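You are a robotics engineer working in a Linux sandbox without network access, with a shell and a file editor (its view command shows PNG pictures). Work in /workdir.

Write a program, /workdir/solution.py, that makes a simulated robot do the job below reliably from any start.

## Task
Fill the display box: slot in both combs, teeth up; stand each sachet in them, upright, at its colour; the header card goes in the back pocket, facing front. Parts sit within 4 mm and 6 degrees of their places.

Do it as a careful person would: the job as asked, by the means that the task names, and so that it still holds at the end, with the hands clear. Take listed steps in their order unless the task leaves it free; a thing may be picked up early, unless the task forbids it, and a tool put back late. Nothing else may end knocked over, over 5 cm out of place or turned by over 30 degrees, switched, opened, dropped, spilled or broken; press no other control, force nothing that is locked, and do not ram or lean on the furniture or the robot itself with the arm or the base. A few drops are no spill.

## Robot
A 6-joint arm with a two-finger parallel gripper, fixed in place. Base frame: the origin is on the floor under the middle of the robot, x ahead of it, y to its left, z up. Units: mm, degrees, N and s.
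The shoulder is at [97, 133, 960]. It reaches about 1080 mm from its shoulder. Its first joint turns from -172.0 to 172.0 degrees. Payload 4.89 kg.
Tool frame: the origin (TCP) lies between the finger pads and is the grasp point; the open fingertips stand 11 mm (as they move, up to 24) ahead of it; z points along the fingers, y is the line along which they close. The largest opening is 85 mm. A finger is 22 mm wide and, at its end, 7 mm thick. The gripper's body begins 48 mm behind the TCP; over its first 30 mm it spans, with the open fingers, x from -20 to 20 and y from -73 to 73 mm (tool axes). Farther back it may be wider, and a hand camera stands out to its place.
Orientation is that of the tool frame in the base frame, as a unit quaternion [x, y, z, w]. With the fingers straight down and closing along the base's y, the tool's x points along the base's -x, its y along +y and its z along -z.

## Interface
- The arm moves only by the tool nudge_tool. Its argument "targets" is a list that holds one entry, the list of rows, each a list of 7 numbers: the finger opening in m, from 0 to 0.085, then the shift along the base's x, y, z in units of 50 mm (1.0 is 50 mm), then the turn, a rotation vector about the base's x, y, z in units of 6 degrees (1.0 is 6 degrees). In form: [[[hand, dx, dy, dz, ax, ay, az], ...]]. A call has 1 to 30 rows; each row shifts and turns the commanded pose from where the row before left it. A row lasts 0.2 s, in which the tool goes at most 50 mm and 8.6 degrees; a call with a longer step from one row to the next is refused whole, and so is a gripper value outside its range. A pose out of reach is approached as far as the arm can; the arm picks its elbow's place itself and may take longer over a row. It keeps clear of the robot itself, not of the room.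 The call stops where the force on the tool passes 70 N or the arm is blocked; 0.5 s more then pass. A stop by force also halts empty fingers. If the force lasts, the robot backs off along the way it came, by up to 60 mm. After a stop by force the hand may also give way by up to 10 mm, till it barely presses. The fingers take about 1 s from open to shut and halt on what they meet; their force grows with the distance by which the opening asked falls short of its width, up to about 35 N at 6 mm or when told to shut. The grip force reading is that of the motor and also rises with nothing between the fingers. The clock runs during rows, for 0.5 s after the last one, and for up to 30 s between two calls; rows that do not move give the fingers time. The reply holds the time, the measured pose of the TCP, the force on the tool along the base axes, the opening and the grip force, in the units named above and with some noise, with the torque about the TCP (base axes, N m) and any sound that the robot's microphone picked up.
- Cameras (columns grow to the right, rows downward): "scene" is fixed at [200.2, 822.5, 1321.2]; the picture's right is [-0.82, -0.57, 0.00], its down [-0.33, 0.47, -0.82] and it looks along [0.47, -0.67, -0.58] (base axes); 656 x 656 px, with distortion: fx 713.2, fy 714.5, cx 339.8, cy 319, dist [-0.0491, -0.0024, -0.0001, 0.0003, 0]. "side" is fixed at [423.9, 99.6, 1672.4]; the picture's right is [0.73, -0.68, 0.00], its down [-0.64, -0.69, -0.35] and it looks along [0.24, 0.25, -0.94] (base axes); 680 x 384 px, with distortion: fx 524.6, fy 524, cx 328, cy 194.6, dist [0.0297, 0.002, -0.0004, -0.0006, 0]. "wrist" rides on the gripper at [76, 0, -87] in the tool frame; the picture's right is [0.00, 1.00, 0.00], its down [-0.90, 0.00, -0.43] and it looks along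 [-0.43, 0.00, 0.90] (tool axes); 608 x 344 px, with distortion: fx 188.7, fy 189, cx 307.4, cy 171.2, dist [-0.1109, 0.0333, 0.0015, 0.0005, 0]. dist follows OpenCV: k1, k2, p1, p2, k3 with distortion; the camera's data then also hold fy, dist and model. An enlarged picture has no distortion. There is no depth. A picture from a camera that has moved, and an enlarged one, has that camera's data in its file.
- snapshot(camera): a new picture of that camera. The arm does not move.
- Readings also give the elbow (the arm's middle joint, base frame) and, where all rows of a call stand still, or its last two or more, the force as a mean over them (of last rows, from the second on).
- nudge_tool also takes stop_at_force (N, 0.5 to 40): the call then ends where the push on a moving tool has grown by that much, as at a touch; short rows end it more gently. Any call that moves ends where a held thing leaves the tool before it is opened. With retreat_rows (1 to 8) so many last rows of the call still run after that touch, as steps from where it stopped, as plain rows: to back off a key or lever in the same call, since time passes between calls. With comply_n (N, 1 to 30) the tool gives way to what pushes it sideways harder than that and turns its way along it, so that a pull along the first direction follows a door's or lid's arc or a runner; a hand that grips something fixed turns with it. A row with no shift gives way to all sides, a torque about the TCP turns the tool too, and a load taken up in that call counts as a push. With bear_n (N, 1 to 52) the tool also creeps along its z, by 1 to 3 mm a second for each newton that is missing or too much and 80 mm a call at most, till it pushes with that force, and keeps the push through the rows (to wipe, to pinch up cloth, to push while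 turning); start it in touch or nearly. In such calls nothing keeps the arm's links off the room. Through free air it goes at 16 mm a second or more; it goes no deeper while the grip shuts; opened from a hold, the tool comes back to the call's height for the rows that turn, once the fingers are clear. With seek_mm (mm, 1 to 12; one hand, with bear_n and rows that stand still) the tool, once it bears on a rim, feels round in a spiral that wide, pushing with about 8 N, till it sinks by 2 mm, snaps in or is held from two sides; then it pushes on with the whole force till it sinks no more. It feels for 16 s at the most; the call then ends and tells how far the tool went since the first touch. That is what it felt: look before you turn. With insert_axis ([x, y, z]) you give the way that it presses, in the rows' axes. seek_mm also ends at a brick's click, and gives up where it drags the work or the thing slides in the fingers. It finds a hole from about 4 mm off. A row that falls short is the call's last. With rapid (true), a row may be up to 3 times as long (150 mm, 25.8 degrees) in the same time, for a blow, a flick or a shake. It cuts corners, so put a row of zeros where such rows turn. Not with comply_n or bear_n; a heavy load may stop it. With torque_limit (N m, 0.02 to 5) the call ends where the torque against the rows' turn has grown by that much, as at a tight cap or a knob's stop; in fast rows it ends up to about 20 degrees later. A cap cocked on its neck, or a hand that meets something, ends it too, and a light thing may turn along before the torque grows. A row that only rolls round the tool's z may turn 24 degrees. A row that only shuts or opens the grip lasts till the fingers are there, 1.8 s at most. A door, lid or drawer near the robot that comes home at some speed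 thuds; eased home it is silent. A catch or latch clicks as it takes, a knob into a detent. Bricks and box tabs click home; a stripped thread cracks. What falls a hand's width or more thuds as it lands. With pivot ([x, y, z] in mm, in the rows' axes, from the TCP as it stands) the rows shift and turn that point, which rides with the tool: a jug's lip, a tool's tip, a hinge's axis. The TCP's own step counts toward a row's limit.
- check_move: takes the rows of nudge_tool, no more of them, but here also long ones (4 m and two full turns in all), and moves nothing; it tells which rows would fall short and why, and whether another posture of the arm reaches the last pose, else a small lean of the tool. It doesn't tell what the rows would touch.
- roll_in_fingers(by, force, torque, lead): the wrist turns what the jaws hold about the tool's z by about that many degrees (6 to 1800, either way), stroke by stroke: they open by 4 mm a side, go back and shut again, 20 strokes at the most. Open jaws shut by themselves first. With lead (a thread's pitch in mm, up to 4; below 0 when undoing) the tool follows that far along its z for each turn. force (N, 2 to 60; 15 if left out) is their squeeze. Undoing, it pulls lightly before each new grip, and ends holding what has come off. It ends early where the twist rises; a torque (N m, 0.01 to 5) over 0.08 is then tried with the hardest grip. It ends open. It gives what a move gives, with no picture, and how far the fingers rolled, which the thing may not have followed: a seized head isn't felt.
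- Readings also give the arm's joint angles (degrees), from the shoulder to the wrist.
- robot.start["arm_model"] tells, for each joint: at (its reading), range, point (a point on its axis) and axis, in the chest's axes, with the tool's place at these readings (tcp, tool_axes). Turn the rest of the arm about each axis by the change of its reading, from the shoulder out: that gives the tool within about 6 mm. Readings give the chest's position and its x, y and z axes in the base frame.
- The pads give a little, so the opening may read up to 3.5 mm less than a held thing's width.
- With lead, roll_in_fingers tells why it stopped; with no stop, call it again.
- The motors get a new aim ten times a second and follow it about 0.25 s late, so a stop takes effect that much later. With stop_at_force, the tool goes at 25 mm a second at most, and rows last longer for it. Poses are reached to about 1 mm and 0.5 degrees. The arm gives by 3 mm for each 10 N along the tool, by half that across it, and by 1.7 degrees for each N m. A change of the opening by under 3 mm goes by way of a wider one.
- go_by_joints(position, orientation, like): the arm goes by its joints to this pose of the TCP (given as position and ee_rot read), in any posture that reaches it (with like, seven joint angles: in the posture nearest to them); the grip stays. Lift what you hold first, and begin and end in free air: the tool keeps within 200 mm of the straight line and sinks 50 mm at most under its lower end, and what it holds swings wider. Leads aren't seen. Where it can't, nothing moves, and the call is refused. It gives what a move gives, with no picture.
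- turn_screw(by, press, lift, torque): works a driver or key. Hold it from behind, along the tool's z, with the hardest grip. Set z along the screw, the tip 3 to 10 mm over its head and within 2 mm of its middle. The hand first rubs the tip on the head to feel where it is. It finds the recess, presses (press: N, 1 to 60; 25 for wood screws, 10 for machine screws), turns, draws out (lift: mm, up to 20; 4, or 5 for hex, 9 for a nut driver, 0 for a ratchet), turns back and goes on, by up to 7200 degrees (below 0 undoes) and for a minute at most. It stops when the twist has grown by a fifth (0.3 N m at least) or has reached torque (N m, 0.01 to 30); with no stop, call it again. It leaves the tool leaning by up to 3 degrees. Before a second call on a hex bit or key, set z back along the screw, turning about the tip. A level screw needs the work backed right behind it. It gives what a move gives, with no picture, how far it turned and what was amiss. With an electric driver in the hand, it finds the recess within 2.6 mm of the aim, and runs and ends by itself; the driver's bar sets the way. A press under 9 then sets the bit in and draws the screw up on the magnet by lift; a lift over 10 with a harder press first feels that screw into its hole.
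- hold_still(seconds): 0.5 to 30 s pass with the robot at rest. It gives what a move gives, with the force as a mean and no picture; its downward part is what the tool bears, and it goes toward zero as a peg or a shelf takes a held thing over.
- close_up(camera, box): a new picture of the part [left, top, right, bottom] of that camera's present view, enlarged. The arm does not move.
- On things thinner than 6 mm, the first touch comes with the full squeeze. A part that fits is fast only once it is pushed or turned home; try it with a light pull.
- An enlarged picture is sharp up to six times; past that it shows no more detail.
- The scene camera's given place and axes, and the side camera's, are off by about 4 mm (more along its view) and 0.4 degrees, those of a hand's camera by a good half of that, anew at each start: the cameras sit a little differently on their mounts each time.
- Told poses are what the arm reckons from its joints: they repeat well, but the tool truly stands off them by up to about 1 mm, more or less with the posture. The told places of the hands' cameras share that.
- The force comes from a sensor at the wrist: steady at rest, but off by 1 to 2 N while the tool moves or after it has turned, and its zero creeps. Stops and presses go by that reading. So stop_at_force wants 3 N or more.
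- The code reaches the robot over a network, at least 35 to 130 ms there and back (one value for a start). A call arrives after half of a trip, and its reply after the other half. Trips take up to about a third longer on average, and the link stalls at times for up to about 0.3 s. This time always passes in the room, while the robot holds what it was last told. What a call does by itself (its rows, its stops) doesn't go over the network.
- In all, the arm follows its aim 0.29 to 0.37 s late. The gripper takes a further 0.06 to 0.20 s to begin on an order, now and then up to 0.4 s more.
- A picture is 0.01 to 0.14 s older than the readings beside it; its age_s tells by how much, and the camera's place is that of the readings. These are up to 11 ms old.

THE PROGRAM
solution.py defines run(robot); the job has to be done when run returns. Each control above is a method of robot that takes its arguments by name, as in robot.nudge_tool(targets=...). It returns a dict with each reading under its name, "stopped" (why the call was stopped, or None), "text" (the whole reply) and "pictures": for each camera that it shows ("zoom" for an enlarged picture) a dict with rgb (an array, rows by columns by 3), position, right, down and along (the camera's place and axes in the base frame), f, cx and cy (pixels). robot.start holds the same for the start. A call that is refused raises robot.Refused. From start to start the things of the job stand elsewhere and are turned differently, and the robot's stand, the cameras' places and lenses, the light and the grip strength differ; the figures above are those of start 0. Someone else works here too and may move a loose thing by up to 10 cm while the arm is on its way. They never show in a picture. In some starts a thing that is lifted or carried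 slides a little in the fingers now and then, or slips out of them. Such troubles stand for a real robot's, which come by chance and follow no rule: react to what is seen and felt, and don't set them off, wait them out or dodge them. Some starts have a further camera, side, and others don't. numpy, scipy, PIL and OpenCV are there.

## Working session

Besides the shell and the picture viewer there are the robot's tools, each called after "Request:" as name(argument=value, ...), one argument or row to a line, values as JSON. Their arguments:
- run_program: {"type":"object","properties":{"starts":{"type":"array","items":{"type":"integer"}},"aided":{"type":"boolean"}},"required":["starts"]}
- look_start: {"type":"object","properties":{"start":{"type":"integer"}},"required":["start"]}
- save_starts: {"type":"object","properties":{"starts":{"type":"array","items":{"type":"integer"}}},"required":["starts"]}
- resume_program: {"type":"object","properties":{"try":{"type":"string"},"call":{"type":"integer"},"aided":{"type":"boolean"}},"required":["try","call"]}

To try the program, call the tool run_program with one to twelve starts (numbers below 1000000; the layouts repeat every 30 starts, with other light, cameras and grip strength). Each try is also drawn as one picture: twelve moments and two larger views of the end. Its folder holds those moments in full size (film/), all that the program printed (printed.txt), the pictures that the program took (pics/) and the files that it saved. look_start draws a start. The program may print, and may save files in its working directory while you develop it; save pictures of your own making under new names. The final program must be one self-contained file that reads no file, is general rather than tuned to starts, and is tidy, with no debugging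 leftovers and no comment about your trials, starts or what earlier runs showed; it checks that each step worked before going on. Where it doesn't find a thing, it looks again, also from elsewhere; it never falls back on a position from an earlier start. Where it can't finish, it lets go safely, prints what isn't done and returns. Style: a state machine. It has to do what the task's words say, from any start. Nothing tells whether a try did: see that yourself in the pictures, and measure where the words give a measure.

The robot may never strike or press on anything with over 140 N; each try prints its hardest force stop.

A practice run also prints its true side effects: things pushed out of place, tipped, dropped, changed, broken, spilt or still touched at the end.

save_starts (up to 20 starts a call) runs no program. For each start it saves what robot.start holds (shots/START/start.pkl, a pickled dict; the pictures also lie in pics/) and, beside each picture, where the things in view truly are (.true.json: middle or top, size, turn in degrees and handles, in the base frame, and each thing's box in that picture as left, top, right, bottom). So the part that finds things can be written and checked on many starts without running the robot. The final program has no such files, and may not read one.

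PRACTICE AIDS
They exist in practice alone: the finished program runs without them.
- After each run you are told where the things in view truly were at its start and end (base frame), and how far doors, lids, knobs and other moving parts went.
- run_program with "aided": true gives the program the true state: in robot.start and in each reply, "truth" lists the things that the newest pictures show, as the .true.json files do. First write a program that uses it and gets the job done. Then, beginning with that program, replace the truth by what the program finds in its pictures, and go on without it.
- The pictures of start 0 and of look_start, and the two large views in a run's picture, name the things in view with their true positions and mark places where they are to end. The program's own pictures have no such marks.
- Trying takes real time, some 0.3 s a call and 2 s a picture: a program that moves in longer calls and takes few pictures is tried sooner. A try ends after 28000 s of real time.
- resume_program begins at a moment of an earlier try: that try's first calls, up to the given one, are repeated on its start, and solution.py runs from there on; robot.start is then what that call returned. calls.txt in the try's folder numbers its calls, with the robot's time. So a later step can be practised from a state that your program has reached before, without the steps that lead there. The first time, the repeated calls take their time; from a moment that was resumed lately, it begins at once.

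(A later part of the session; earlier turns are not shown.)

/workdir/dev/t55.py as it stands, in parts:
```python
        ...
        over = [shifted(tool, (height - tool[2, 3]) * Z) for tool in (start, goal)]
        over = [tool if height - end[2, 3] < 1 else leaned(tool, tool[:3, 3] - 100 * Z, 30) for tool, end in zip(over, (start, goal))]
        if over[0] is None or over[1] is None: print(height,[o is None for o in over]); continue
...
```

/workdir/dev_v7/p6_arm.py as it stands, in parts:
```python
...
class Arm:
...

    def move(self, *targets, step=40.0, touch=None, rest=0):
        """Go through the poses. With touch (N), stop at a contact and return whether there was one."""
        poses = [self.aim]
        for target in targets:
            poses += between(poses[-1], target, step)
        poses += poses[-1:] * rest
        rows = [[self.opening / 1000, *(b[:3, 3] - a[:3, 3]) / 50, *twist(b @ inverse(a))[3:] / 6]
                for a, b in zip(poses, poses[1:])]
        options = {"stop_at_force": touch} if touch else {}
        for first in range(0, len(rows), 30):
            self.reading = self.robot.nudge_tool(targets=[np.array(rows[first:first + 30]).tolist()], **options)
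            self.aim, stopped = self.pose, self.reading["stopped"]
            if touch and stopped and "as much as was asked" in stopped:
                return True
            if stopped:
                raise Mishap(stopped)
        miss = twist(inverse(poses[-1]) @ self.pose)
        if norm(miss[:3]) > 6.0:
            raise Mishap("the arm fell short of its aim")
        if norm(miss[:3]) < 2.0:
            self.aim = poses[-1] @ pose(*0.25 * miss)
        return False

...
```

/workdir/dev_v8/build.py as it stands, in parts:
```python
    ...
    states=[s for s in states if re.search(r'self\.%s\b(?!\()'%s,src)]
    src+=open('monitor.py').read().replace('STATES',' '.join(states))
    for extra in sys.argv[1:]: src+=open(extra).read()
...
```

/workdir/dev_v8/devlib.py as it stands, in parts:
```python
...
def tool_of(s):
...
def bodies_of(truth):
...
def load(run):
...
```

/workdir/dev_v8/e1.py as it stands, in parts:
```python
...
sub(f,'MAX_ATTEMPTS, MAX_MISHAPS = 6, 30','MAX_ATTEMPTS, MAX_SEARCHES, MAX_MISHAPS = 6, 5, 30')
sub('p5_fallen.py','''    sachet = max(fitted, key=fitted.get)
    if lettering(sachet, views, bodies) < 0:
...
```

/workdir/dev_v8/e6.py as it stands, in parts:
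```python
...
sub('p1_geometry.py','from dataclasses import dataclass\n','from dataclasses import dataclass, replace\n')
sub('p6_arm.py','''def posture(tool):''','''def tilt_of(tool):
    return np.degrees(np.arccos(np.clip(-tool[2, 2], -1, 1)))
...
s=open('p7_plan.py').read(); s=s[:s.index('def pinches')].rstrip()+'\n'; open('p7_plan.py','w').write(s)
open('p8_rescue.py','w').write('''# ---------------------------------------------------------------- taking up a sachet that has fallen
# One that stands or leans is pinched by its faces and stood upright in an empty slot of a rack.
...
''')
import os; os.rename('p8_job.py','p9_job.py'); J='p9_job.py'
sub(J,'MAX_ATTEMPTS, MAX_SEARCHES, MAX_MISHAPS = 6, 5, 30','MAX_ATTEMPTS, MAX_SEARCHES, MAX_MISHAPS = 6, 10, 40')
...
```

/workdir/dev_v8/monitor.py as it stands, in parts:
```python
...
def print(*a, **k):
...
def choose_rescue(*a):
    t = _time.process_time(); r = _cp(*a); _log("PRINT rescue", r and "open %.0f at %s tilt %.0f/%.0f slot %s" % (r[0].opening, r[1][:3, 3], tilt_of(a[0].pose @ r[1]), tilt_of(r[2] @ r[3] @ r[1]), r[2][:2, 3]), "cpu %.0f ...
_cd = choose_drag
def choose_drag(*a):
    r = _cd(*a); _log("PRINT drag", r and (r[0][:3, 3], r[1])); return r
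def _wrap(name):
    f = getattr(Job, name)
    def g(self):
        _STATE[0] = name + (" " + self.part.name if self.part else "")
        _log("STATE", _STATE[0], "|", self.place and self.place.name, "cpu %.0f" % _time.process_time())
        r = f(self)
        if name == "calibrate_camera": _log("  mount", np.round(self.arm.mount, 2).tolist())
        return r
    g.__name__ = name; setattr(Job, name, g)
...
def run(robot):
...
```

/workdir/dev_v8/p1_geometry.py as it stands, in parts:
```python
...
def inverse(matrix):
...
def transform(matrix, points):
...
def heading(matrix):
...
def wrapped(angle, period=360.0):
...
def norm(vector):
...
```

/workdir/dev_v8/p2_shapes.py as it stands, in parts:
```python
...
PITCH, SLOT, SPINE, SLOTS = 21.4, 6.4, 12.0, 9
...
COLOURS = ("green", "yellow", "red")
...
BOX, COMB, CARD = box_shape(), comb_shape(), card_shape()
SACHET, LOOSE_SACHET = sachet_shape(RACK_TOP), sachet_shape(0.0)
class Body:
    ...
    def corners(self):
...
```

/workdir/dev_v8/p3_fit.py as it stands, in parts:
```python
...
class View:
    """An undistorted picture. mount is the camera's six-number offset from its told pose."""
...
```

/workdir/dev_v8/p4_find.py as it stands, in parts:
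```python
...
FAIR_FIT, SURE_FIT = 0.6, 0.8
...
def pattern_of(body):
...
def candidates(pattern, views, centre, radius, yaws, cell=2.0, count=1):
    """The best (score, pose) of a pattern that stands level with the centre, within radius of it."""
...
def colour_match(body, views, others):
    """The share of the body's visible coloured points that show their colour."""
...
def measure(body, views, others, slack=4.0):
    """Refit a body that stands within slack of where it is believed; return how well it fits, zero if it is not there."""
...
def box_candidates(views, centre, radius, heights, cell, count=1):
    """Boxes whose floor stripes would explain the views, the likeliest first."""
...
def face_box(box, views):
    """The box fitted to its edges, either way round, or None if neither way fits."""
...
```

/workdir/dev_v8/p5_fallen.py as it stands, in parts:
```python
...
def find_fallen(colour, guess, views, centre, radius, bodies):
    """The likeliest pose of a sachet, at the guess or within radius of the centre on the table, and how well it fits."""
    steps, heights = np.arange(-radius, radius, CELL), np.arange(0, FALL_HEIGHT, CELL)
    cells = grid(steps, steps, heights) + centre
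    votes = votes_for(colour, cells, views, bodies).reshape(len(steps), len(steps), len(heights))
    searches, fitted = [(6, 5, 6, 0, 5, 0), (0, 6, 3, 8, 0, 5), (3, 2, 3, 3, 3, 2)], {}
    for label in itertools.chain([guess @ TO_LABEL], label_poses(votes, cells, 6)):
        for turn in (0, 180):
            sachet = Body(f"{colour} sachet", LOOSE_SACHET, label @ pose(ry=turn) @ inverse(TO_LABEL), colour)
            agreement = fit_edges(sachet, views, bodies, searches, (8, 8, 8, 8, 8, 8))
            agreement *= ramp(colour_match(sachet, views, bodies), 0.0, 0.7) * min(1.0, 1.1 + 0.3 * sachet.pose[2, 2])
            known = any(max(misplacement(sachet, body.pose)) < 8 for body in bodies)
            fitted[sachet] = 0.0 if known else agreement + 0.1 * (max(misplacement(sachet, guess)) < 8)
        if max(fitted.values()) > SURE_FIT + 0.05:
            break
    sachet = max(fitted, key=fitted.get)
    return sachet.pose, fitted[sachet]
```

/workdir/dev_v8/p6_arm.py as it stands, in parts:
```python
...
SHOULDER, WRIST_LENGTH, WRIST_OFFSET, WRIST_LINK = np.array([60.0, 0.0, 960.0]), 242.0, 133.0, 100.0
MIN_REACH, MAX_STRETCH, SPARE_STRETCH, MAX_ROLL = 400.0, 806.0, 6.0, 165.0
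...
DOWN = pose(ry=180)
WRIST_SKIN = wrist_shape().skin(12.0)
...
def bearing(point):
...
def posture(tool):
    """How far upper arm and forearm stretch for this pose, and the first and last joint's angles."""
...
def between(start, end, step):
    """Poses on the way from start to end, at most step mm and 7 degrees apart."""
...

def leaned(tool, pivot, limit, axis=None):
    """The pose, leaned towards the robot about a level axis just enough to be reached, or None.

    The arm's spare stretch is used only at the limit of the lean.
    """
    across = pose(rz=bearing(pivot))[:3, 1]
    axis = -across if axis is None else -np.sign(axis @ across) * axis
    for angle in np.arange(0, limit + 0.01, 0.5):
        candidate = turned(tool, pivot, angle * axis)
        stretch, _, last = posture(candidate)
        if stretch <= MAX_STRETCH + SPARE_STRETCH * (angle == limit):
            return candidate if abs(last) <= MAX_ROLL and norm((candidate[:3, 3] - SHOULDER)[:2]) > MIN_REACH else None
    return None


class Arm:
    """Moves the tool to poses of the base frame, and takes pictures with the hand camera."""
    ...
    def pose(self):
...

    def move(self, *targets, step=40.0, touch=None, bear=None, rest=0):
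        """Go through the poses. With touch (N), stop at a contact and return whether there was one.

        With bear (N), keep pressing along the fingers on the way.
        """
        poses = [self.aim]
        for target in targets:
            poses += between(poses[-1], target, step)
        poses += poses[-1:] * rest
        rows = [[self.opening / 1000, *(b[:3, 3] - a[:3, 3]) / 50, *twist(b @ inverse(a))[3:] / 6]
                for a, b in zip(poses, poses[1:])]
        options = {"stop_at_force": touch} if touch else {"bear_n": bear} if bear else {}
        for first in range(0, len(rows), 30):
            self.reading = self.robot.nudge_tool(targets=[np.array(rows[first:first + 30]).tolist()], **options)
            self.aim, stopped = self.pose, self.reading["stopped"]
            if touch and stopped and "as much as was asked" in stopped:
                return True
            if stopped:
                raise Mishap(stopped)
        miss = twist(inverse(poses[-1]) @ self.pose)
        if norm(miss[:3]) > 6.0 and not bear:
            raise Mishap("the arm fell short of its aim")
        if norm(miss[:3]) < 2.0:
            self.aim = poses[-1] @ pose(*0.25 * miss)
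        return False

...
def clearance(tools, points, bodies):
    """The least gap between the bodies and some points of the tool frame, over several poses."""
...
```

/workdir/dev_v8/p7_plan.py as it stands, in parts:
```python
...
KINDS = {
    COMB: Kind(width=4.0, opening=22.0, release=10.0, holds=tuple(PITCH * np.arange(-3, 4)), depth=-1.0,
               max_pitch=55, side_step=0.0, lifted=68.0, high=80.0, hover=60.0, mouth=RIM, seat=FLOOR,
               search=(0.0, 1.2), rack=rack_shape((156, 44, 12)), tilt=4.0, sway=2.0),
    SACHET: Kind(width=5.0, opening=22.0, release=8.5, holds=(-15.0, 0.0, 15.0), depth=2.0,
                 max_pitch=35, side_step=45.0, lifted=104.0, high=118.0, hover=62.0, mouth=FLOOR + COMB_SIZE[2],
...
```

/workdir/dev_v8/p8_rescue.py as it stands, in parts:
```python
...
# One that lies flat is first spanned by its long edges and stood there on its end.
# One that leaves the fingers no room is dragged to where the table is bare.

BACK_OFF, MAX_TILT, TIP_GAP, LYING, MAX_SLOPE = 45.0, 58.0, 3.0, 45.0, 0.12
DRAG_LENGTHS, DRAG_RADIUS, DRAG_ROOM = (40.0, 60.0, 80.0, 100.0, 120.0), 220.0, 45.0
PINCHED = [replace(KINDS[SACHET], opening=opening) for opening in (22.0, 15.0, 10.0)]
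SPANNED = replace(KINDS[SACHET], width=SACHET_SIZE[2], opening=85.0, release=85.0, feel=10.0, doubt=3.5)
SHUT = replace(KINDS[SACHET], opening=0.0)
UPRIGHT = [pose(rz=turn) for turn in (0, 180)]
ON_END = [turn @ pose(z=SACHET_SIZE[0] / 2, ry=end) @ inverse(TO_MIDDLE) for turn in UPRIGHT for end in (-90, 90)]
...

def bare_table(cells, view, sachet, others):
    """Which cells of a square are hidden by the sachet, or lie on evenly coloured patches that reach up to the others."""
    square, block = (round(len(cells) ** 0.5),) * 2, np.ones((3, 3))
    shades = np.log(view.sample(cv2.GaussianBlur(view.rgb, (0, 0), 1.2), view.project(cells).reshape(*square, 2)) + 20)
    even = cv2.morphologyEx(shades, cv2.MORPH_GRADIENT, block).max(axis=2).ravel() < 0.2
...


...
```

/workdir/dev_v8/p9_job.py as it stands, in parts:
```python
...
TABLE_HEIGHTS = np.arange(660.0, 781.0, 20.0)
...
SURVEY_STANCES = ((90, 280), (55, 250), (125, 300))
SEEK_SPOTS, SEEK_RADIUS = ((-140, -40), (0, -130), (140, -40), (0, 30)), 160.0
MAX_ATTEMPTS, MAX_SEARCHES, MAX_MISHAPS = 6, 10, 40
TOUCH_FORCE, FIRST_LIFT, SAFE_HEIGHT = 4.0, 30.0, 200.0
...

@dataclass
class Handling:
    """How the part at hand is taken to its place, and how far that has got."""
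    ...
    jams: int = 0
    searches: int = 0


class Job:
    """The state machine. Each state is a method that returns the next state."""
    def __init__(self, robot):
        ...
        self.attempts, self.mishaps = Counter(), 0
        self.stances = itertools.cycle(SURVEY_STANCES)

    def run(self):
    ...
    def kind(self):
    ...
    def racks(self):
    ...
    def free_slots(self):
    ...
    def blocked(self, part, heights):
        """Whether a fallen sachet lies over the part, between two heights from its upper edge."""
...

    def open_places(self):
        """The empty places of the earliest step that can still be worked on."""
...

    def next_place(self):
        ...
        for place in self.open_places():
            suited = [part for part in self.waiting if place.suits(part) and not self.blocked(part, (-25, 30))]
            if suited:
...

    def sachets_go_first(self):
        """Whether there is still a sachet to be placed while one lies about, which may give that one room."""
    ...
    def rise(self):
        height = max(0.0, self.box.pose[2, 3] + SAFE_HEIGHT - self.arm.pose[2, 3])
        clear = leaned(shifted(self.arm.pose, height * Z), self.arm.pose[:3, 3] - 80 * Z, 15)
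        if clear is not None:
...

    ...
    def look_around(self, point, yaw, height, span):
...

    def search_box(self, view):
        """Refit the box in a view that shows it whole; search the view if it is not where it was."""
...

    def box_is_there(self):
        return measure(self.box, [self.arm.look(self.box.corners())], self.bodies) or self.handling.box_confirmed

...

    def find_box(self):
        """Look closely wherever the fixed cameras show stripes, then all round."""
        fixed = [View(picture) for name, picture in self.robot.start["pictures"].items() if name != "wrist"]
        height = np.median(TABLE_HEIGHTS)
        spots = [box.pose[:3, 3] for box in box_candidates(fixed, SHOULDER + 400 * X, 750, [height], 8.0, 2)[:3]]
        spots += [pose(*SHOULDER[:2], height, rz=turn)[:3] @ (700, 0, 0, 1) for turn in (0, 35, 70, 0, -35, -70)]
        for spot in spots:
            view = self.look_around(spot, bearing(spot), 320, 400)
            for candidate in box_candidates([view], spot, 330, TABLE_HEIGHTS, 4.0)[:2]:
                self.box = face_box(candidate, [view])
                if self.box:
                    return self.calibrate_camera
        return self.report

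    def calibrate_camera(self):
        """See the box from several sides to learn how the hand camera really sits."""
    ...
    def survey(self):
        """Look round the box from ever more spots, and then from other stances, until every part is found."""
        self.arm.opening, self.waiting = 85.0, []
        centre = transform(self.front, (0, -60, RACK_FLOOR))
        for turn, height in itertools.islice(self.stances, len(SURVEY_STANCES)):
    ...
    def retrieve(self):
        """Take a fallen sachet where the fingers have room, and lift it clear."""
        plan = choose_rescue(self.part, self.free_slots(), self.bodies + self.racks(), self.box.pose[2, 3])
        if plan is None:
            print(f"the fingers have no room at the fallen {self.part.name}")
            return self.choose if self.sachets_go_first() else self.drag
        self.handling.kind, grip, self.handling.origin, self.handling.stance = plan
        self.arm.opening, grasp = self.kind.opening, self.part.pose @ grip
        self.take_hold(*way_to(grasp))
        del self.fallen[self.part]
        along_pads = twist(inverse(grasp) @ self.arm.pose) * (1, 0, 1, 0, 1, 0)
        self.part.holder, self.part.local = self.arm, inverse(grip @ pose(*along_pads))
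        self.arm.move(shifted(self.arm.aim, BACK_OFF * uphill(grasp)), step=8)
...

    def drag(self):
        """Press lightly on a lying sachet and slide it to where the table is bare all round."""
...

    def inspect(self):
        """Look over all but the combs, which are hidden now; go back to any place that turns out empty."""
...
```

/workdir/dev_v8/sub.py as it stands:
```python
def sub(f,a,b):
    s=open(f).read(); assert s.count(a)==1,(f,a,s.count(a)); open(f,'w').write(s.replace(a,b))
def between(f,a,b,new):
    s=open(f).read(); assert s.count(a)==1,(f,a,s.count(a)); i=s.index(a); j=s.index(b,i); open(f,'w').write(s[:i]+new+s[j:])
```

```bash
cd /workdir/runs; for s in 37 59 40; do echo == $s; grep -n -A14 "^STATE drag" 031_start$s/log.txt | grep -v "miss\|shot" | cut -c1-230 | head -14; grep "FALLEN\|PRINT found\|PRINT drag" 031_start$s/log.txt | cut -c1-200 | head -12; done
```

```text
== 37
1568:STATE drag yellow sachet | red sachet in slot 9 cpu 186
1569-    #649 t1163 n4 d[-43.7  -0.   20. ] -> [432.4, 552.3, 960.4] F[0.5, -0.5, -0.5] T[0.08, 0.09, -0.02] w85.2 q7 -13 
1572-PRINT drag (array([416.1, 526.8, 760.8]), array([-30.,  52.,   0.]))
1573-    #651 t1170 n17 d[ -16.2  -25.3 -154.4] -> [415.4, 526.9, 805.8] F[0.0, -0.5, 2.5] T[0.08, -0.08, 0.04] w0.0 q7 -94 
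1575-    #652 t1172 n5 d[  0.2  -0.  -33. ] -> [415.3, 526.7, 773.1] F[-0.7, 0.6, 0.5] T[-0.06, -0.08, -0.01] w0.0 q7 -94 
1577-    #653 t1174 n19 d[  0.2   0.  -27.1] -> [415.4, 526.8, 767.3] F[0.3, 0.3, -0.3] T[0.02, 0.02, 0.01] w0.0 q7 -94 stopped in row 7: the force on the tool changed by as much as was asked; the commanded pose now lies on the ro
1578-    #654 t1181 n30 d[-29.   50.3   0. ] -> [386.8, 576.9, 743.8] F[2.2, -3.7, 5.9] T[-0.05, -0.02, -0.01] w0.0 q7 -88 
1579-    #655 t1182 n1 d[-1.   1.7  0. ] -> [385.8, 578.9, 743.9] F[2.0, -4.2, 6.0] T[0.03, -0.05, -0.01] w0.0 q7 -88 
1581-STATE seek yellow sachet | red sachet in slot 9 cpu 188
1582-    #656 t1185 n12 d[  0.    0.  176.3] -> [384.6, 579.3, 918.1] F[0.4, 0.1, -1.0] T[-0.02, 0.06, -0.05] w0.0 q7 -88 
--
1633:STATE drag yellow sachet | red sachet in slot 9 cpu 202
1634-    #673 t1223 n4 d[-13.6 -52.   19.9] -> [432.5, 552.6, 960.4] F[0.2, -0.5, -3.5] T[0.04, 0.11, -0.02] w85.2 q7 -13 
1637-PRINT drag (array([415.9, 527.2, 760.8]), array([-30.,  52.,   0.]))
FALLEN {'name': 'chamomile sachet', 'centre': [416.0, 527.0, 737.0], 'size': [115.0, 5.0, 80.0], 'yaw': 48.0, 'tilt': 114, 'foot_top_z': [718.0, 755.0]}
PRINT found 0.96 [416.6 526.4 737.5] yaw 48 tilt 113 lean 67 z [719. 756.] err [-0.  -0.9  0.5] yaw -0.5 tilt 114/66.6 cpu 12
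FALLEN {'name': 'chamomile sachet', 'centre': [416.0, 528.0, 736.0], 'size': [115.0, 5.0, 80.0], 'yaw': 48.0, 'tilt': 113, 'foot_top_z': [718.0, 754.0]}
FALLEN {'name': 'hibiscus sachet', 'centre': [495.0, 460.0, 788.0], 'size': [115.0, 5.0, 80.0], 'yaw': 50.0, 'tilt': 0, 'foot_top_z': [748.0, 828.0]}
PRINT found 0.53 [791.4 312.1 746.4] yaw 53 tilt 30 lean 19 z [689. 804.] err [ 17.8 -19.7 -29.6] yaw 9.5 tilt 1/18.7 cpu 16
PRINT found 0.68 [794.6 315.1 740.8] yaw 53 tilt 32 lean 21 z [684. 798.] err [ 22.  -20.5 -35.2] yaw 9.8 tilt 1/21.3 cpu 14
PRINT found 0.47 [825.7 241.5 784. ] yaw 57 tilt 74 lean 66 z [754. 814.] err [ 3.7  9.9 -7. ] yaw 2.1 tilt 14/66.4 cpu 13
PRINT found 0.56 [828.4 242.4 779.2] yaw 59 tilt 68 lean 60 z [743. 816.] err [  6.2   8.  -11.8] yaw 3.7 tilt 14/60.0 cpu 14
PRINT found 1.07 [416.1 526.8 736.8] yaw 48 tilt 113 lean 67 z [719. 755.] err [-0.8 -0.9  0.8] yaw -0.5 tilt 113/67.5 cpu 10
PRINT drag (array([416.1, 526.8, 760.8]), array([-30.,  52.,   0.]))
PRINT found 0.97 [415.9 527.2 736.8] yaw 48 tilt 112 lean 68 z [719. 755.] err [0.7 0.5 0.8] yaw -0.4 tilt 113/67.6 cpu 10
PRINT drag (array([415.9, 527.2, 760.8]), array([-30.,  52.,   0.]))
== 59
1209:STATE drag red sachet | red sachet in slot 8 cpu 158
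1210-    #476 t895 n3 d[ 13.7 -37.2  19.9] -> [575.8, 479.7, 961.0] F[1.3, 0.3, 0.4] T[0.0, 0.15, -0.04] w84.8 q7 -12 
1213-PRINT drag (array([554. , 458.9, 785.2]), array([-40. , -69.3,   0. ]))
1214-    #478 t899 n8 d[ -21.6  -20.9 -130.6] -> [553.7, 458.4, 830.5] F[2.2, 0.0, 0.4] T[0.02, 0.27, -0.02] w0.0 q7 -30 
1216-    #479 t901 n5 d[  0.1   0.1 -33.1] -> [554.2, 458.5, 797.8] F[-0.6, -0.2, 0.4] T[0.03, -0.09, -0.01] w0.0 q7 -30 
1218-    #480 t904 n19 d[ -0.    0.1 -27.2] -> [554.0, 458.2, 786.4] F[0.2, 0.4, 0.5] T[-0.05, 0.04, 0.01] w0.0 q7 -30 stopped in row 12: the force on the tool changed by as much as was asked; the commanded pose now lies on the r
1219-    #481 t911 n30 d[-30. -52.   0.] -> [524.0, 407.6, 775.2] F[0.3, 0.6, -0.7] T[-0.09, 0.05, 0.0] w0.0 q7 -33 
1220-    #482 t914 n10 d[-10.  -17.3   0. ] -> [515.0, 391.5, 767.6] F[1.6, 1.6, 3.4] T[0.0, -0.01, -0.01] w0.0 q7 -34 
1222-STATE seek red sachet | red sachet in slot 8 cpu 160
1223-    #483 t917 n11 d[  0.   0. 153.] -> [514.2, 390.7, 918.9] F[0.1, 0.2, -0.8] T[-0.04, 0.0, -0.02] w0.0 q7 -34 
FALLEN {'name': 'hibiscus sachet', 'centre': [510.0, 468.0, 788.0], 'size': [115.0, 5.0, 80.0], 'yaw': 61.0, 'tilt': 0, 'foot_top_z': [748.0, 828.0]}
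FALLEN {'name': 'hibiscus sachet', 'centre': [493.0, 475.0, 754.0], 'size': [115.0, 5.0, 80.0], 'yaw': 62.0, 'tilt': 85, 'foot_top_z': [747.0, 760.0]}
FALLEN {'name': 'hibiscus sachet', 'centre': [547.0, 448.0, 759.0], 'size': [115.0, 5.0, 80.0], 'yaw': 61.0, 'tilt': 76, 'foot_top_z': [746.0, 771.0]}
PRINT found 0.88 [547.5 446.2 760.4] yaw 62 tilt 77 lean 77 z [748. 773.] err [1.4 1.3 1.4] yaw 0.6 tilt 76/76.6 cpu 13
PRINT found 0.88 [547.8 446.2 759.5] yaw 61 tilt 75 lean 75 z [745. 774.] err [1.2 1.6 0.5] yaw 0.4 tilt 76/74.5 cpu 9
PRINT found 0.85 [548.7 448.7 760.2] yaw 62 tilt 76 lean 76 z [747. 773.] err [0.8 1.2 1.2] yaw 0.7 tilt 76/76.2 cpu 8
PRINT found 0.85 [549.6 450.1 760.1] yaw 62 tilt 76 lean 76 z [747. 773.] err [1.3 1.5 1.1] yaw 0.5 tilt 76/76.1 cpu 12
PRINT found 0.85 [551.  452.  760.6] yaw 61 tilt 77 lean 77 z [748. 773.] err [1.8 0.9 1.6] yaw 0.1 tilt 76/76.7 cpu 9
PRINT found 0.84 [552.  454.2 760.7] yaw 61 tilt 77 lean 77 z [748. 773.] err [1.6 0.9 1.7] yaw 0.4 tilt 76/76.9 cpu 15
PRINT found 0.85 [553.1 456.6 760.5] yaw 62 tilt 77 lean 77 z [748. 773.] err [1.2 0.7 1.5] yaw 0.7 tilt 76/77.0 cpu 14
PRINT found 0.82 [554.  458.9 761.2] yaw 62 tilt 78 lean 78 z [749. 773.] err [1.8 1.  2.2] yaw 0.7 tilt 76/77.5 cpu 12
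PRINT drag (array([554. , 458.9, 785.2]), array([-40. , -69.3,   0. ]))
== 40
650:STATE drag yellow sachet | red sachet in slot 8 cpu 60
651-    #249 t434 n3 d[  8.1 -35.2  19.9] -> [438.1, 543.7, 959.4] F[0.1, 0.1, -0.4] T[-0.02, 0.02, -0.01] w84.8 q7 -1 
654-PRINT drag (array([416.3, 522.7, 795. ]), array([-60. , 103.9,   0. ]))
655-    #251 t440 n15 d[ -21.7  -20.9 -119.7] -> [416.4, 523.1, 840.1] F[-0.5, 1.7, 1.3] T[-0.3, -0.15, -0.05] w0.0 q7 70 
657-    #252 t442 n5 d[ -0.   -0.1 -33. ] -> [416.2, 523.1, 806.9] F[-0.6, 0.3, 0.4] T[-0.04, -0.07, 0.01] w0.0 q7 70 
659-    #253 t444 n18 d[  0.   -0.1 -27. ] -> [416.2, 523.4, 801.4] F[-0.3, 0.7, 0.9] T[-0.01, 0.04, 0.01] w0.0 q7 70 stopped in row 7: the force on the tool changed by as much as was asked; the commanded pose now lies on the ro
660-    #254 t450 n30 d[-30.  52.   0.] -> [386.8, 573.6, 771.3] F[1.0, -3.1, 4.3] T[0.0, 0.02, -0.02] w0.0 q7 76 
661-    #255 t457 n30 d[-30.  52.   0.] -> [356.8, 624.1, 771.1] F[1.8, -2.3, 4.7] T[-0.03, -0.03, -0.02] w0.0 q7 80 
663-STATE seek yellow sachet | red sachet in slot 8 cpu 62
664-    #256 t460 n10 d[  0.    0.  148.7] -> [356.1, 625.3, 918.4] F[0.2, -0.3, -0.4] T[0.05, 0.03, -0.01] w0.0 q7 80 
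FALLEN {'name': 'chamomile sachet', 'centre': [416.0, 524.0, 770.0], 'size': [115.0, 5.0, 80.0], 'yaw': 64.0, 'tilt': 55, 'foot_top_z': [745.0, 795.0]}
PRINT found 0.93 [415.4 522.6 770.3] yaw 64 tilt 54 lean 54 z [744. 797.] err [1.5 0.1 0.3] yaw -0.0 tilt 55/53.8 cpu 11
PRINT found 1.03 [416.3 522.7 771. ] yaw 63 tilt 53 lean 53 z [744. 798.] err [ 1.5 -0.1  1. ] yaw 0.4 tilt 55/53.3 cpu 10
PRINT drag (array([416.3, 522.7, 795. ]), array([-60. , 103.9,   0. ]))
PRINT found 0.88 [386.  575.6 770.6] yaw 63 tilt 55 lean 55 z [745. 796.] err [ 1.7 -0.2  0.6] yaw 0.2 tilt 55/54.6 cpu 10
PRINT found 1.06 [386.4 575.8 770.4] yaw 63 tilt 55 lean 55 z [745. 796.] err [ 1.4 -0.   0.4] yaw 0.1 tilt 55/54.7 cpu 8
PRINT found 1.02 [384.5 576.7 770.3] yaw 63 tilt 55 lean 55 z [745. 796.] err [1.4 0.2 0.3] yaw 0.3 tilt 55/54.9 cpu 9
PRINT found 1.05 [382.1 578.3 770.2] yaw 63 tilt 55 lean 55 z [745. 796.] err [1.5 0.8 0.2] yaw 0.3 tilt 55/54.9 cpu 10
PRINT found 1.04 [380.8 578.9 770.2] yaw 64 tilt 55 lean 55 z [745. 796.] err [1.1 0.3 0.2] yaw 0.6 tilt 55/55.0 cpu 9
PRINT found 1.06 [379.6 579.8 770.4] yaw 64 tilt 55 lean 55 z [745. 796.] err [1.2 0.2 0.4] yaw -0.3 tilt 55/54.9 cpu 8
PRINT found 1.00 [376.4 582.1 770. ] yaw 64 tilt 55 lean 55 z [744. 796.] err [ 0.6  0.7 -0. ] yaw -0.2 tilt 55/55.0 cpu 10
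PRINT found 1.03 [372.4 584.6 770.3] yaw 64 tilt 55 lean 55 z [745. 796.] err [1.5 0.  0.3] yaw 0.2 tilt 55/54.7 cpu 8
```

```bash
cd /workdir/dev; cat > e8.py <<'EOF'
from sub import *
sub('p6_arm.py','''def leaned(tool, pivot, limit, axis=None):
    """The pose, leaned towards the robot about a level axis just enough to be reached, or None.

    The arm's spare stretch is used only at the limit of the lean.
    """
''','''def leaned(tool, pivot, limit, axis=None, passing=False):
    """The pose, leaned towards the robot about a level axis just enough to be reached, or None.

    The arm's spare stretch is used only at the limit of the lean. Unless the hand is just passing,
    the pose must also leave room to the robot and to the last joint's end.
    """
''')
sub('p6_arm.py','''            return candidate if abs(last) <= MAX_ROLL and norm((candidate[:3, 3] - SHOULDER)[:2]) > MIN_REACH else None
''','''            roomy = abs(last) <= MAX_ROLL and norm((candidate[:3, 3] - SHOULDER)[:2]) > MIN_REACH
            return candidate if roomy or passing else None
''')
sub('p6_arm.py','leaned(tool, tool[:3, 3] - 100 * Z, 30)','leaned(tool, tool[:3, 3] - 100 * Z, 30, passing=True)')
sub('p9_job.py','self.arm.pose[:3, 3] - 80 * Z, 15)','self.arm.pose[:3, 3] - 80 * Z, 15, passing=True)')
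between('p9_job.py','    def find_box(self):','    def calibrate_camera','''    def find_box(self):
        """Look closely at the next spot where the box may be."""
        spot = next(self.box_spots, None)
        if spot is None:
            return self.report
        view = self.look_around(spot, bearing(spot), 320, 400)
        for candidate in box_candidates([view], spot, 330, TABLE_HEIGHTS, 4.0)[:2]:
            self.box = face_box(candidate, [view])
            if self.box:
                return self.calibrate_camera
        return self.find_box

''')
sub('p9_job.py','''        self.stances = itertools.cycle(SURVEY_STANCES)
''','''        self.box_spots, self.stances = iter(2 * box_spots(robot.start)), itertools.cycle(SURVEY_STANCES)
''')
sub('p9_job.py','''@dataclass
class Handling:''','''def box_spots(start):
    """Where to look for the box: wherever the fixed cameras show stripes, then all round the robot."""
    fixed = [View(picture) for name, picture in start["pictures"].items() if name != "wrist"]
    height = np.median(TABLE_HEIGHTS)
    spots = [box.pose[:3, 3] for box in box_candidates(fixed, SHOULDER + 400 * X, 750, [height], 8.0, 2)[:3]]
    return spots + [transform(pose(*SHOULDER[:2], height, rz=turn), 700 * X) for turn in (35, 0, 70, -35, -70)]


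@dataclass
class Handling:''')
between('p9_job.py','    def search_box(self, view):','    def box_is_there','''    def box_guesses(self, view, believed):
        """Where the box was, then where the view shows its colours and those of the parts in it."""
        yield believed
        pattern = pattern_of(self.box) + [(colour, weight / SLOTS, transform(place.local, points))
                                          for place, part in self.filled.items() if place.shape is not COMB
                                          for colour, weight, points in pattern_of(part)]
        for _, matrix in candidates(pattern, [view], believed[:3, 3], 160, heading(believed) + np.arange(-60, 61, 3), 3.0, 4):
            yield matrix

    def search_box(self, view):
        """Refit the box in a view that shows it whole. Short of a sure fit, the colours decide among the guesses."""
        believed, fits = self.box.pose, []
        for guess in self.box_guesses(view, believed):
            self.box.pose = guess
            agreement = measure(self.box, [view], self.bodies, 14.0)
            if agreement > SURE_FIT:
                return True
            fits.append((colour_match(self.box, [view], self.bodies) + 0.3 * agreement, agreement, self.box.pose))
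        _, agreement, best = max(fits, key=lambda fit: fit[0])
        self.box.pose = best if agreement else believed
        return agreement > 0

''')
between('p9_job.py','    def drag(self):','    def inspect','')
sub('p9_job.py','''        plan = choose_rescue(self.part, self.free_slots(), self.bodies + self.racks(), self.box.pose[2, 3])
        if plan is None:
            print(f"the fingers have no room at the fallen {self.part.name}")
            return self.choose if self.sachets_go_first() else self.drag
''','''        plan = choose_rescue(self.part, self.free_slots(), self.bodies + self.racks(), self.box.pose[2, 3])
        if plan is None or self.handling.misses == MAX_MISSES:
            print(f"the fingers have no room at the fallen {self.part.name}")
            self.handling.misses = 0
            if not self.sachets_go_first():
                self.handling.searches = MAX_SEARCHES
            return self.choose
        self.handling.misses += 1
''')
sub('p9_job.py','''        del self.fallen[self.part]
        along_pads''','''        del self.fallen[self.part]
        self.handling.misses = 0
        along_pads''')
sub('p9_job.py','''    searches: int = 0
''','''    searches: int = 0
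    misses: int = 0                 # of the fingers at it since it fell
''')
sub('p9_job.py','MAX_ATTEMPTS, MAX_SEARCHES, MAX_MISHAPS = 6, 10, 40','MAX_ATTEMPTS, MAX_SEARCHES, MAX_MISSES, MAX_MISHAPS = 6, 10, 2, 40')
sub('p9_job.py','''        self.arm.opening, self.waiting = 85.0, []
''','''        self.arm.opening, self.waiting = 85.0, [part for part in self.waiting if self.covered(part)]
''')
sub('p9_job.py','''    def open_places(self):''','''    def covered(self, part):
        return self.blocked(part, (-25, 30))

    def open_places(self):''')
sub('p9_job.py','not self.blocked(part, (-25, 30))]','not self.covered(part)]')
s=open('p8_rescue.py').read(); s=s[:s.index('\n\ndef bare_table')]; open('p8_rescue.py','w').write(s)
sub('p8_rescue.py','# One that leaves the fingers no room is dragged to where the table is bare.\n','')
sub('p8_rescue.py','DRAG_LENGTHS, DRAG_RADIUS, DRAG_ROOM = (40.0, 60.0, 80.0, 100.0, 120.0), 220.0, 45.0\n','')
sub('p8_rescue.py','SHUT = replace(KINDS[SACHET], opening=0.0)\n','')
between('p6_arm.py','    def move(self, *targets','        poses = [self.aim]','''    def move(self, *targets, step=40.0, touch=None, rest=0):
        """Go through the poses. With touch (N), stop at a contact and return whether there was one."""
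''')
sub('p6_arm.py',' if touch else {"bear_n": bear} if bear else {}',' if touch else {}')
sub('p6_arm.py',' > 6.0 and not bear:',' > 6.0:')
sub('p5_fallen.py','''            fitted[sachet] = 0.0 if known else''','''            sunk = sachet.corners()[:, 2].min() < centre[2] - 8
            fitted[sachet] = 0.0 if known or sunk else''')
between('monitor.py','_cd = choose_drag','def _wrap','')
EOF
python3 e8.py; python3 build.py; python3 t55.py 198 | head -3
```

```text
1870 lines
198 [804. 480. 720.] start [ 365.8  256.1 1017.7] [407.  20.  20.] [ 0.   -0.11  0.11] goal [ 798.61  476.52 1041.34] [804.  24.  -9.] [ 3.52 -5.46 32.83]
1041.339090229545 [True, False]
1056.339090229545 [True, False]
```

```bash
cd /workdir/dev; cat t47.py | head -30; ls ../shots/5 ../shots/5/pics; python3 - <<'EOF'
from devlib import *
import json
for s in range(30):
    T={}
    for f in glob.glob(f'/workdir/shots/{s}/pics/*.true.json'):
        d=json.load(open(f)); d=d['things'] if isinstance(d,dict) and 'things' in d else d
        for t in d: T[t['name'],tuple(t.get('centre',()))]=t
    B=bodies_of(T.values()); box=[b for b in B if b.shape is BOX][0]
    p=box.pose[:3,3]; loc=lambda b:(transform(inverse(box.pose),b.pose[:3,3])[:2].round().tolist(),round(wrapped(heading(b.pose)-heading(box.pose),180)))
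    print(s,len(B),'r %.0f bearing %.0f yaw %.0f'%(norm((p-SHOULDER)[:2]),bearing(p),heading(box.pose)),'card',[loc(b) for b in B if b.shape is CARD],'comb',[loc(b) for b in B if b.shape is COMB][:1])
EOF
```

```text
from devlib import *
import json
def things(s):
    th={}
    for f in glob.glob(f'/workdir/shots/{s}/pics/*.true.json'):
        for t in json.load(open(f))['things']: th[(t['name'],tuple(t['centre']))]=t
    return list(th.values())
if __name__=='__main__':
  for s in range(30):
    B=bodies_of(things(s)); box=[b for b in B if b.shape is BOX][0]; box.colour=COLOURS
    r=norm((box.pose[:3,3]-SHOULDER)[:2])
    if r<800: continue
    out=(box.pose[:3,3]-SHOULDER)*(1,1,0); out/=norm(out)
    card=[b for b in B if b.shape is CARD][0]; res=[]
    for d in (0,5,10,15,20,30,40,60):
        T=shifted(box.pose,d*out)@pose(0,POCKET_Y,FLOOR)
        p=choose_grip(card,T,[])
        if p is None: res.append('%d:-'%d); continue
        w=placing(T,inverse(inverse(p[0])),CARD); res.append('%d:%.1f'%(d,lean_of(w[-1]@inverse(p[0]))))
    print(s,round(r),'off-radial %.0f'%wrapped(heading(box.pose)+90-bearing(box.pose[:3,3])),' '.join(res))
../shots/5:
pics
start.pkl

../shots/5/pics:
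000_scene.json
000_scene.png
000_scene.true.json
000_side.json
000_side.png
000_side.true.json
000_wrist.json
000_wrist.png
000_wrist.true.json
0 13 r 754 bearing 29 yaw -44 card [([-234.0, 66.0], -16)] comb [([-4.0, -143.0], -2)]
1 13 r 864 bearing 27 yaw -47 card [([-233.0, -45.0], -16)] comb [([8.0, -188.0], 3)]
2 13 r 828 bearing 32 yaw -43 card [([-224.0, 59.0], -2)] comb [([38.0, -159.0], -2)]
3 13 r 765 bearing 36 yaw -39 card [([-222.0, 89.0], -4)] comb [([62.0, -154.0], -5)]
4 13 r 849 bearing 26 yaw -44 card [([-240.0, 3.0], 22)] comb [([-19.0, -152.0], 1)]
5 13 r 911 bearing 27 yaw -45 card [([-238.0, 14.0], 11)] comb [([-26.0, -145.0], 5)]
6 13 r 849 bearing 29 yaw -45 card [([-202.0, -4.0], 9)] comb [([30.0, -139.0], 4)]
7 13 r 755 bearing 28 yaw -47 card [([-206.0, -5.0], 2)] comb [([-12.0, -153.0], -3)]
8 13 r 793 bearing 28 yaw -26 card [([-243.0, 120.0], -16)] comb [([-62.0, -169.0], -12)]
9 13 r 772 bearing 24 yaw -46 card [([-206.0, 28.0], 15)] comb [([-2.0, -190.0], -8)]
10 13 r 783 bearing 36 yaw -46 card [([-219.0, 24.0], 12)] comb [([21.0, -167.0], 4)]
11 13 r 887 bearing 35 yaw -43 card [([-231.0, 42.0], 4)] comb [([24.0, -180.0], 4)]
12 13 r 823 bearing 24 yaw -48 card [([-276.0, 31.0], -5)] comb [([-10.0, -147.0], -5)]
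13 13 r 942 bearing 24 yaw -38 card [([-298.0, 62.0], -5)] comb [([-114.0, -173.0], -20)]
14 13 r 783 bearing 31 yaw -43 card [([-272.0, 24.0], 31)] comb [([-17.0, -164.0], -9)]
15 13 r 865 bearing 26 yaw -38 card [([-224.0, 77.0], -15)] comb [([0.0, -176.0], -1)]
16 13 r 855 bearing 33 yaw 148 card [([208.0, -42.0], -8)] comb [([35.0, 153.0], -10)]
17 13 r 739 bearing 31 yaw -45 card [([-246.0, 54.0], -6)] comb [([-10.0, -148.0], -9)]
18 13 r 886 bearing 33 yaw -45 card [([-216.0, 57.0], -5)] comb [([11.0, -155.0], 11)]
19 13 r 817 bearing 33 yaw -40 card [([-208.0, 97.0], 0)] comb [([-81.0, -159.0], -4)]
20 13 r 870 bearing 23 yaw -46 card [([-273.0, 26.0], 10)] comb [([1.0, -146.0], 6)]
21 13 r 862 bearing 25 yaw -47 card [([-203.0, 54.0], 12)] comb [([-55.0, -155.0], -9)]
22 13 r 867 bearing 27 yaw -45 card [([-215.0, 3.0], 7)] comb [([-3.0, -163.0], -17)]
23 13 r 825 bearing 23 yaw -48 card [([-268.0, 11.0], 22)] comb [([-51.0, -151.0], 8)]
24 13 r 838 bearing 29 yaw -45 card [([-225.0, 64.0], 7)] comb [([-8.0, -136.0], 2)]
25 13 r 805 bearing 33 yaw -44 card [([-204.0, 91.0], -9)] comb [([79.0, -148.0], 8)]
26 13 r 788 bearing 28 yaw -37 card [([-206.0, 88.0], -22)] comb [([54.0, -158.0], -5)]
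27 13 r 746 bearing 31 yaw -43 card [([-265.0, 54.0], -9)] comb [([-63.0, -171.0], -3)]
28 13 r 824 bearing 33 yaw -43 card [([-234.0, 74.0], -3)] comb [([-6.0, -143.0], -8)]
29 13 r 742 bearing 32 yaw -46 card [([-221.0, 36.0], -14)] comb [([81.0, -152.0], 3)]
```

```bash
cd /workdir/dev; cat > dry.py <<'EOF'
from devlib import *
import json, multiprocessing as mp, builtins, copy
def things(s):
    th={}
    for f in glob.glob(f'/workdir/shots/{s}/pics/*.true.json'):
        for t in json.load(open(f))['things']: th[(t['name'],tuple(t['centre']))]=t
    return list(th.values())
import devlib
G=vars(devlib)
class Fake:
    class Refused(Exception): pass
    def __init__(s,st,T):
        s.T=T; s.w=85.; s.start=dict(st); s.start.update(s.read()); s.job=None; s.ext=[0,1e9,0,1e9]; s.time=0
        p=dict(st['pictures']['wrist']); cam=inverse(tool_of(dict(p=st['position'],q=st['ee_rot'])))@View(p).told; C=T@cam
        p.update(position=C[:3,3],right=C[:3,0],down=C[:3,1],along=C[:3,2]); s.start['pictures']=dict(st['pictures'],wrist=p)
    def read(s): return dict(position=s.T[:3,3].copy(),ee_rot=Rotation.from_matrix(s.T[:3,:3]).as_quat(),gripper_width=s.w,stopped=None)
    def nudge_tool(s,targets,**k):
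        for r in np.array(targets[0]):
            assert norm(r[1:4])<=1 and norm(r[4:])*6<=8.6,r
            s.T=s.T.copy(); s.T[:3,3]+=50*r[1:4]; s.T[:3,:3]=pose(0,0,0,*6*r[4:])[:3,:3]@s.T[:3,:3]
            s.w=r[0]*1000 if r[0]>0 else s.job.kind.width
            st,f,l=posture(s.T); rad=norm((s.T[:3,3]-SHOULDER)[:2])
            j=s.job; others=[b for b in TRUE if b is not j.part and (b in j.waiting or not j.places)]+list(j.filled.values())
            gap=clearance([s.T],WRIST_SKIN,others)
            s.ext=[max(s.ext[0],st),min(s.ext[1],rad),max(s.ext[2],abs(l)),min(s.ext[3],gap)]
        return s.read()
TRUE=[]
def one(seed):
    rnd=np.random.default_rng(seed); s=seed%30
    st=pickle.load(open(f'/workdir/shots/{s}/start.pkl','rb'))
    B=bodies_of(things(s)); box=[b for b in B if b.shape is BOX][0]; box.colour=COLOURS
    if seed>=30:
        c=box.pose[:3,3]; out=(c-SHOULDER)*(1,1,0); r=norm(out); out/=r
        M=pose(*SHOULDER[:2],0,rz=rnd.uniform(-15,15))@pose(*-SHOULDER[:2],0)@pose(*out*(np.clip(r+rnd.uniform(-60,60),680,950)-r))@pose(*c,rz=rnd.uniform(-12,12))@pose(*-c)
        for b in B: b.pose=M@b.pose
        for grp in ([box],[b for b in B if b.shape is CARD],[b for b in B if b.shape is COMB]):
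            c=np.mean([b.pose[:3,3] for b in grp],axis=0); M=pose(*c[:2]+rnd.uniform(-12,12,2),0,rz=rnd.uniform(-8,8)+180*(rnd.random()<(0.1 if grp[0] is box else 0.5)))@pose(*-c[:2],0)
            for b in grp: b.pose=M@b.pose
    TRUE[:]=[b for b in B if b is not box]
    a=np.radians(rnd.uniform(-25,85)); T=pose(*SHOULDER[:2]+rnd.uniform(360,600)*np.array([np.cos(a),np.sin(a)]),rnd.uniform(960,1080))@DOWN
    rob=Fake(st,T); msgs=[]
    G.update(print=lambda *a: msgs.append(' '.join(a)),box_spots=lambda s:[box.pose[:3,3]],box_candidates=lambda *a:[box],face_box=lambda b,v:box,calibrate=lambda *a,**k:True,
             measure=lambda *a:0.9,fit_edges=lambda *a:0.0,find_standing=lambda sh,col,w,v,*a:[b for b in TRUE if b.shape is sh and b.colour==col and b.holder is None and b not in job.waiting and not getattr(b,'used',0)][:w] if len(v)>=8 else [])
    Arm.look=lambda *a:None
    job=rob.job=Job(rob)
    rel=Job.release
    def release(): job.part.used=1; return rel(job)
    job.release=release
    try: job.run()
    except Exception as e:
        import traceback; msgs.append(traceback.format_exc()[-400:])
    return seed,round(norm((box.pose[:3,3]-SHOULDER)[:2])),round(wrapped(heading(box.pose)+90-bearing(box.pose[:3,3]))),np.round(rob.ext),Counter(msgs)
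if __name__=='__main__':
    with mp.Pool(2) as p:
        R=[]
        for r in p.imap(one,range(int(sys.argv[1]),int(sys.argv[2]))):
            R.append(r[3])
            if list(r[4])!=['The display box is filled.']: builtins.print(*r[:4],str(dict(r[4]))[:420],flush=True)
    R=np.array(R); builtins.print(len(R),'stretch',R[:,0].max(),'radius',np.sort(R[:,1])[:5],'roll',np.sort(R[:,2])[-5:],'gap',np.sort(R[:,3])[:8])
EOF
time python3 dry.py 0 30
```

```text
30 stretch 813.0 radius [360. 399. 408. 416. 423.] roll [152. 153. 156. 159. 161.] gap [3. 3. 3. 3. 6. 6. 6. 8.]
real	1m55.454s
user	3m47.675s
sys	0m0.164s
```

```bash
cd /workdir/dev; nohup python3 dry.py 30 330 > /tmp/dry.txt 2>&1 &
echo started
```

```text
started
```

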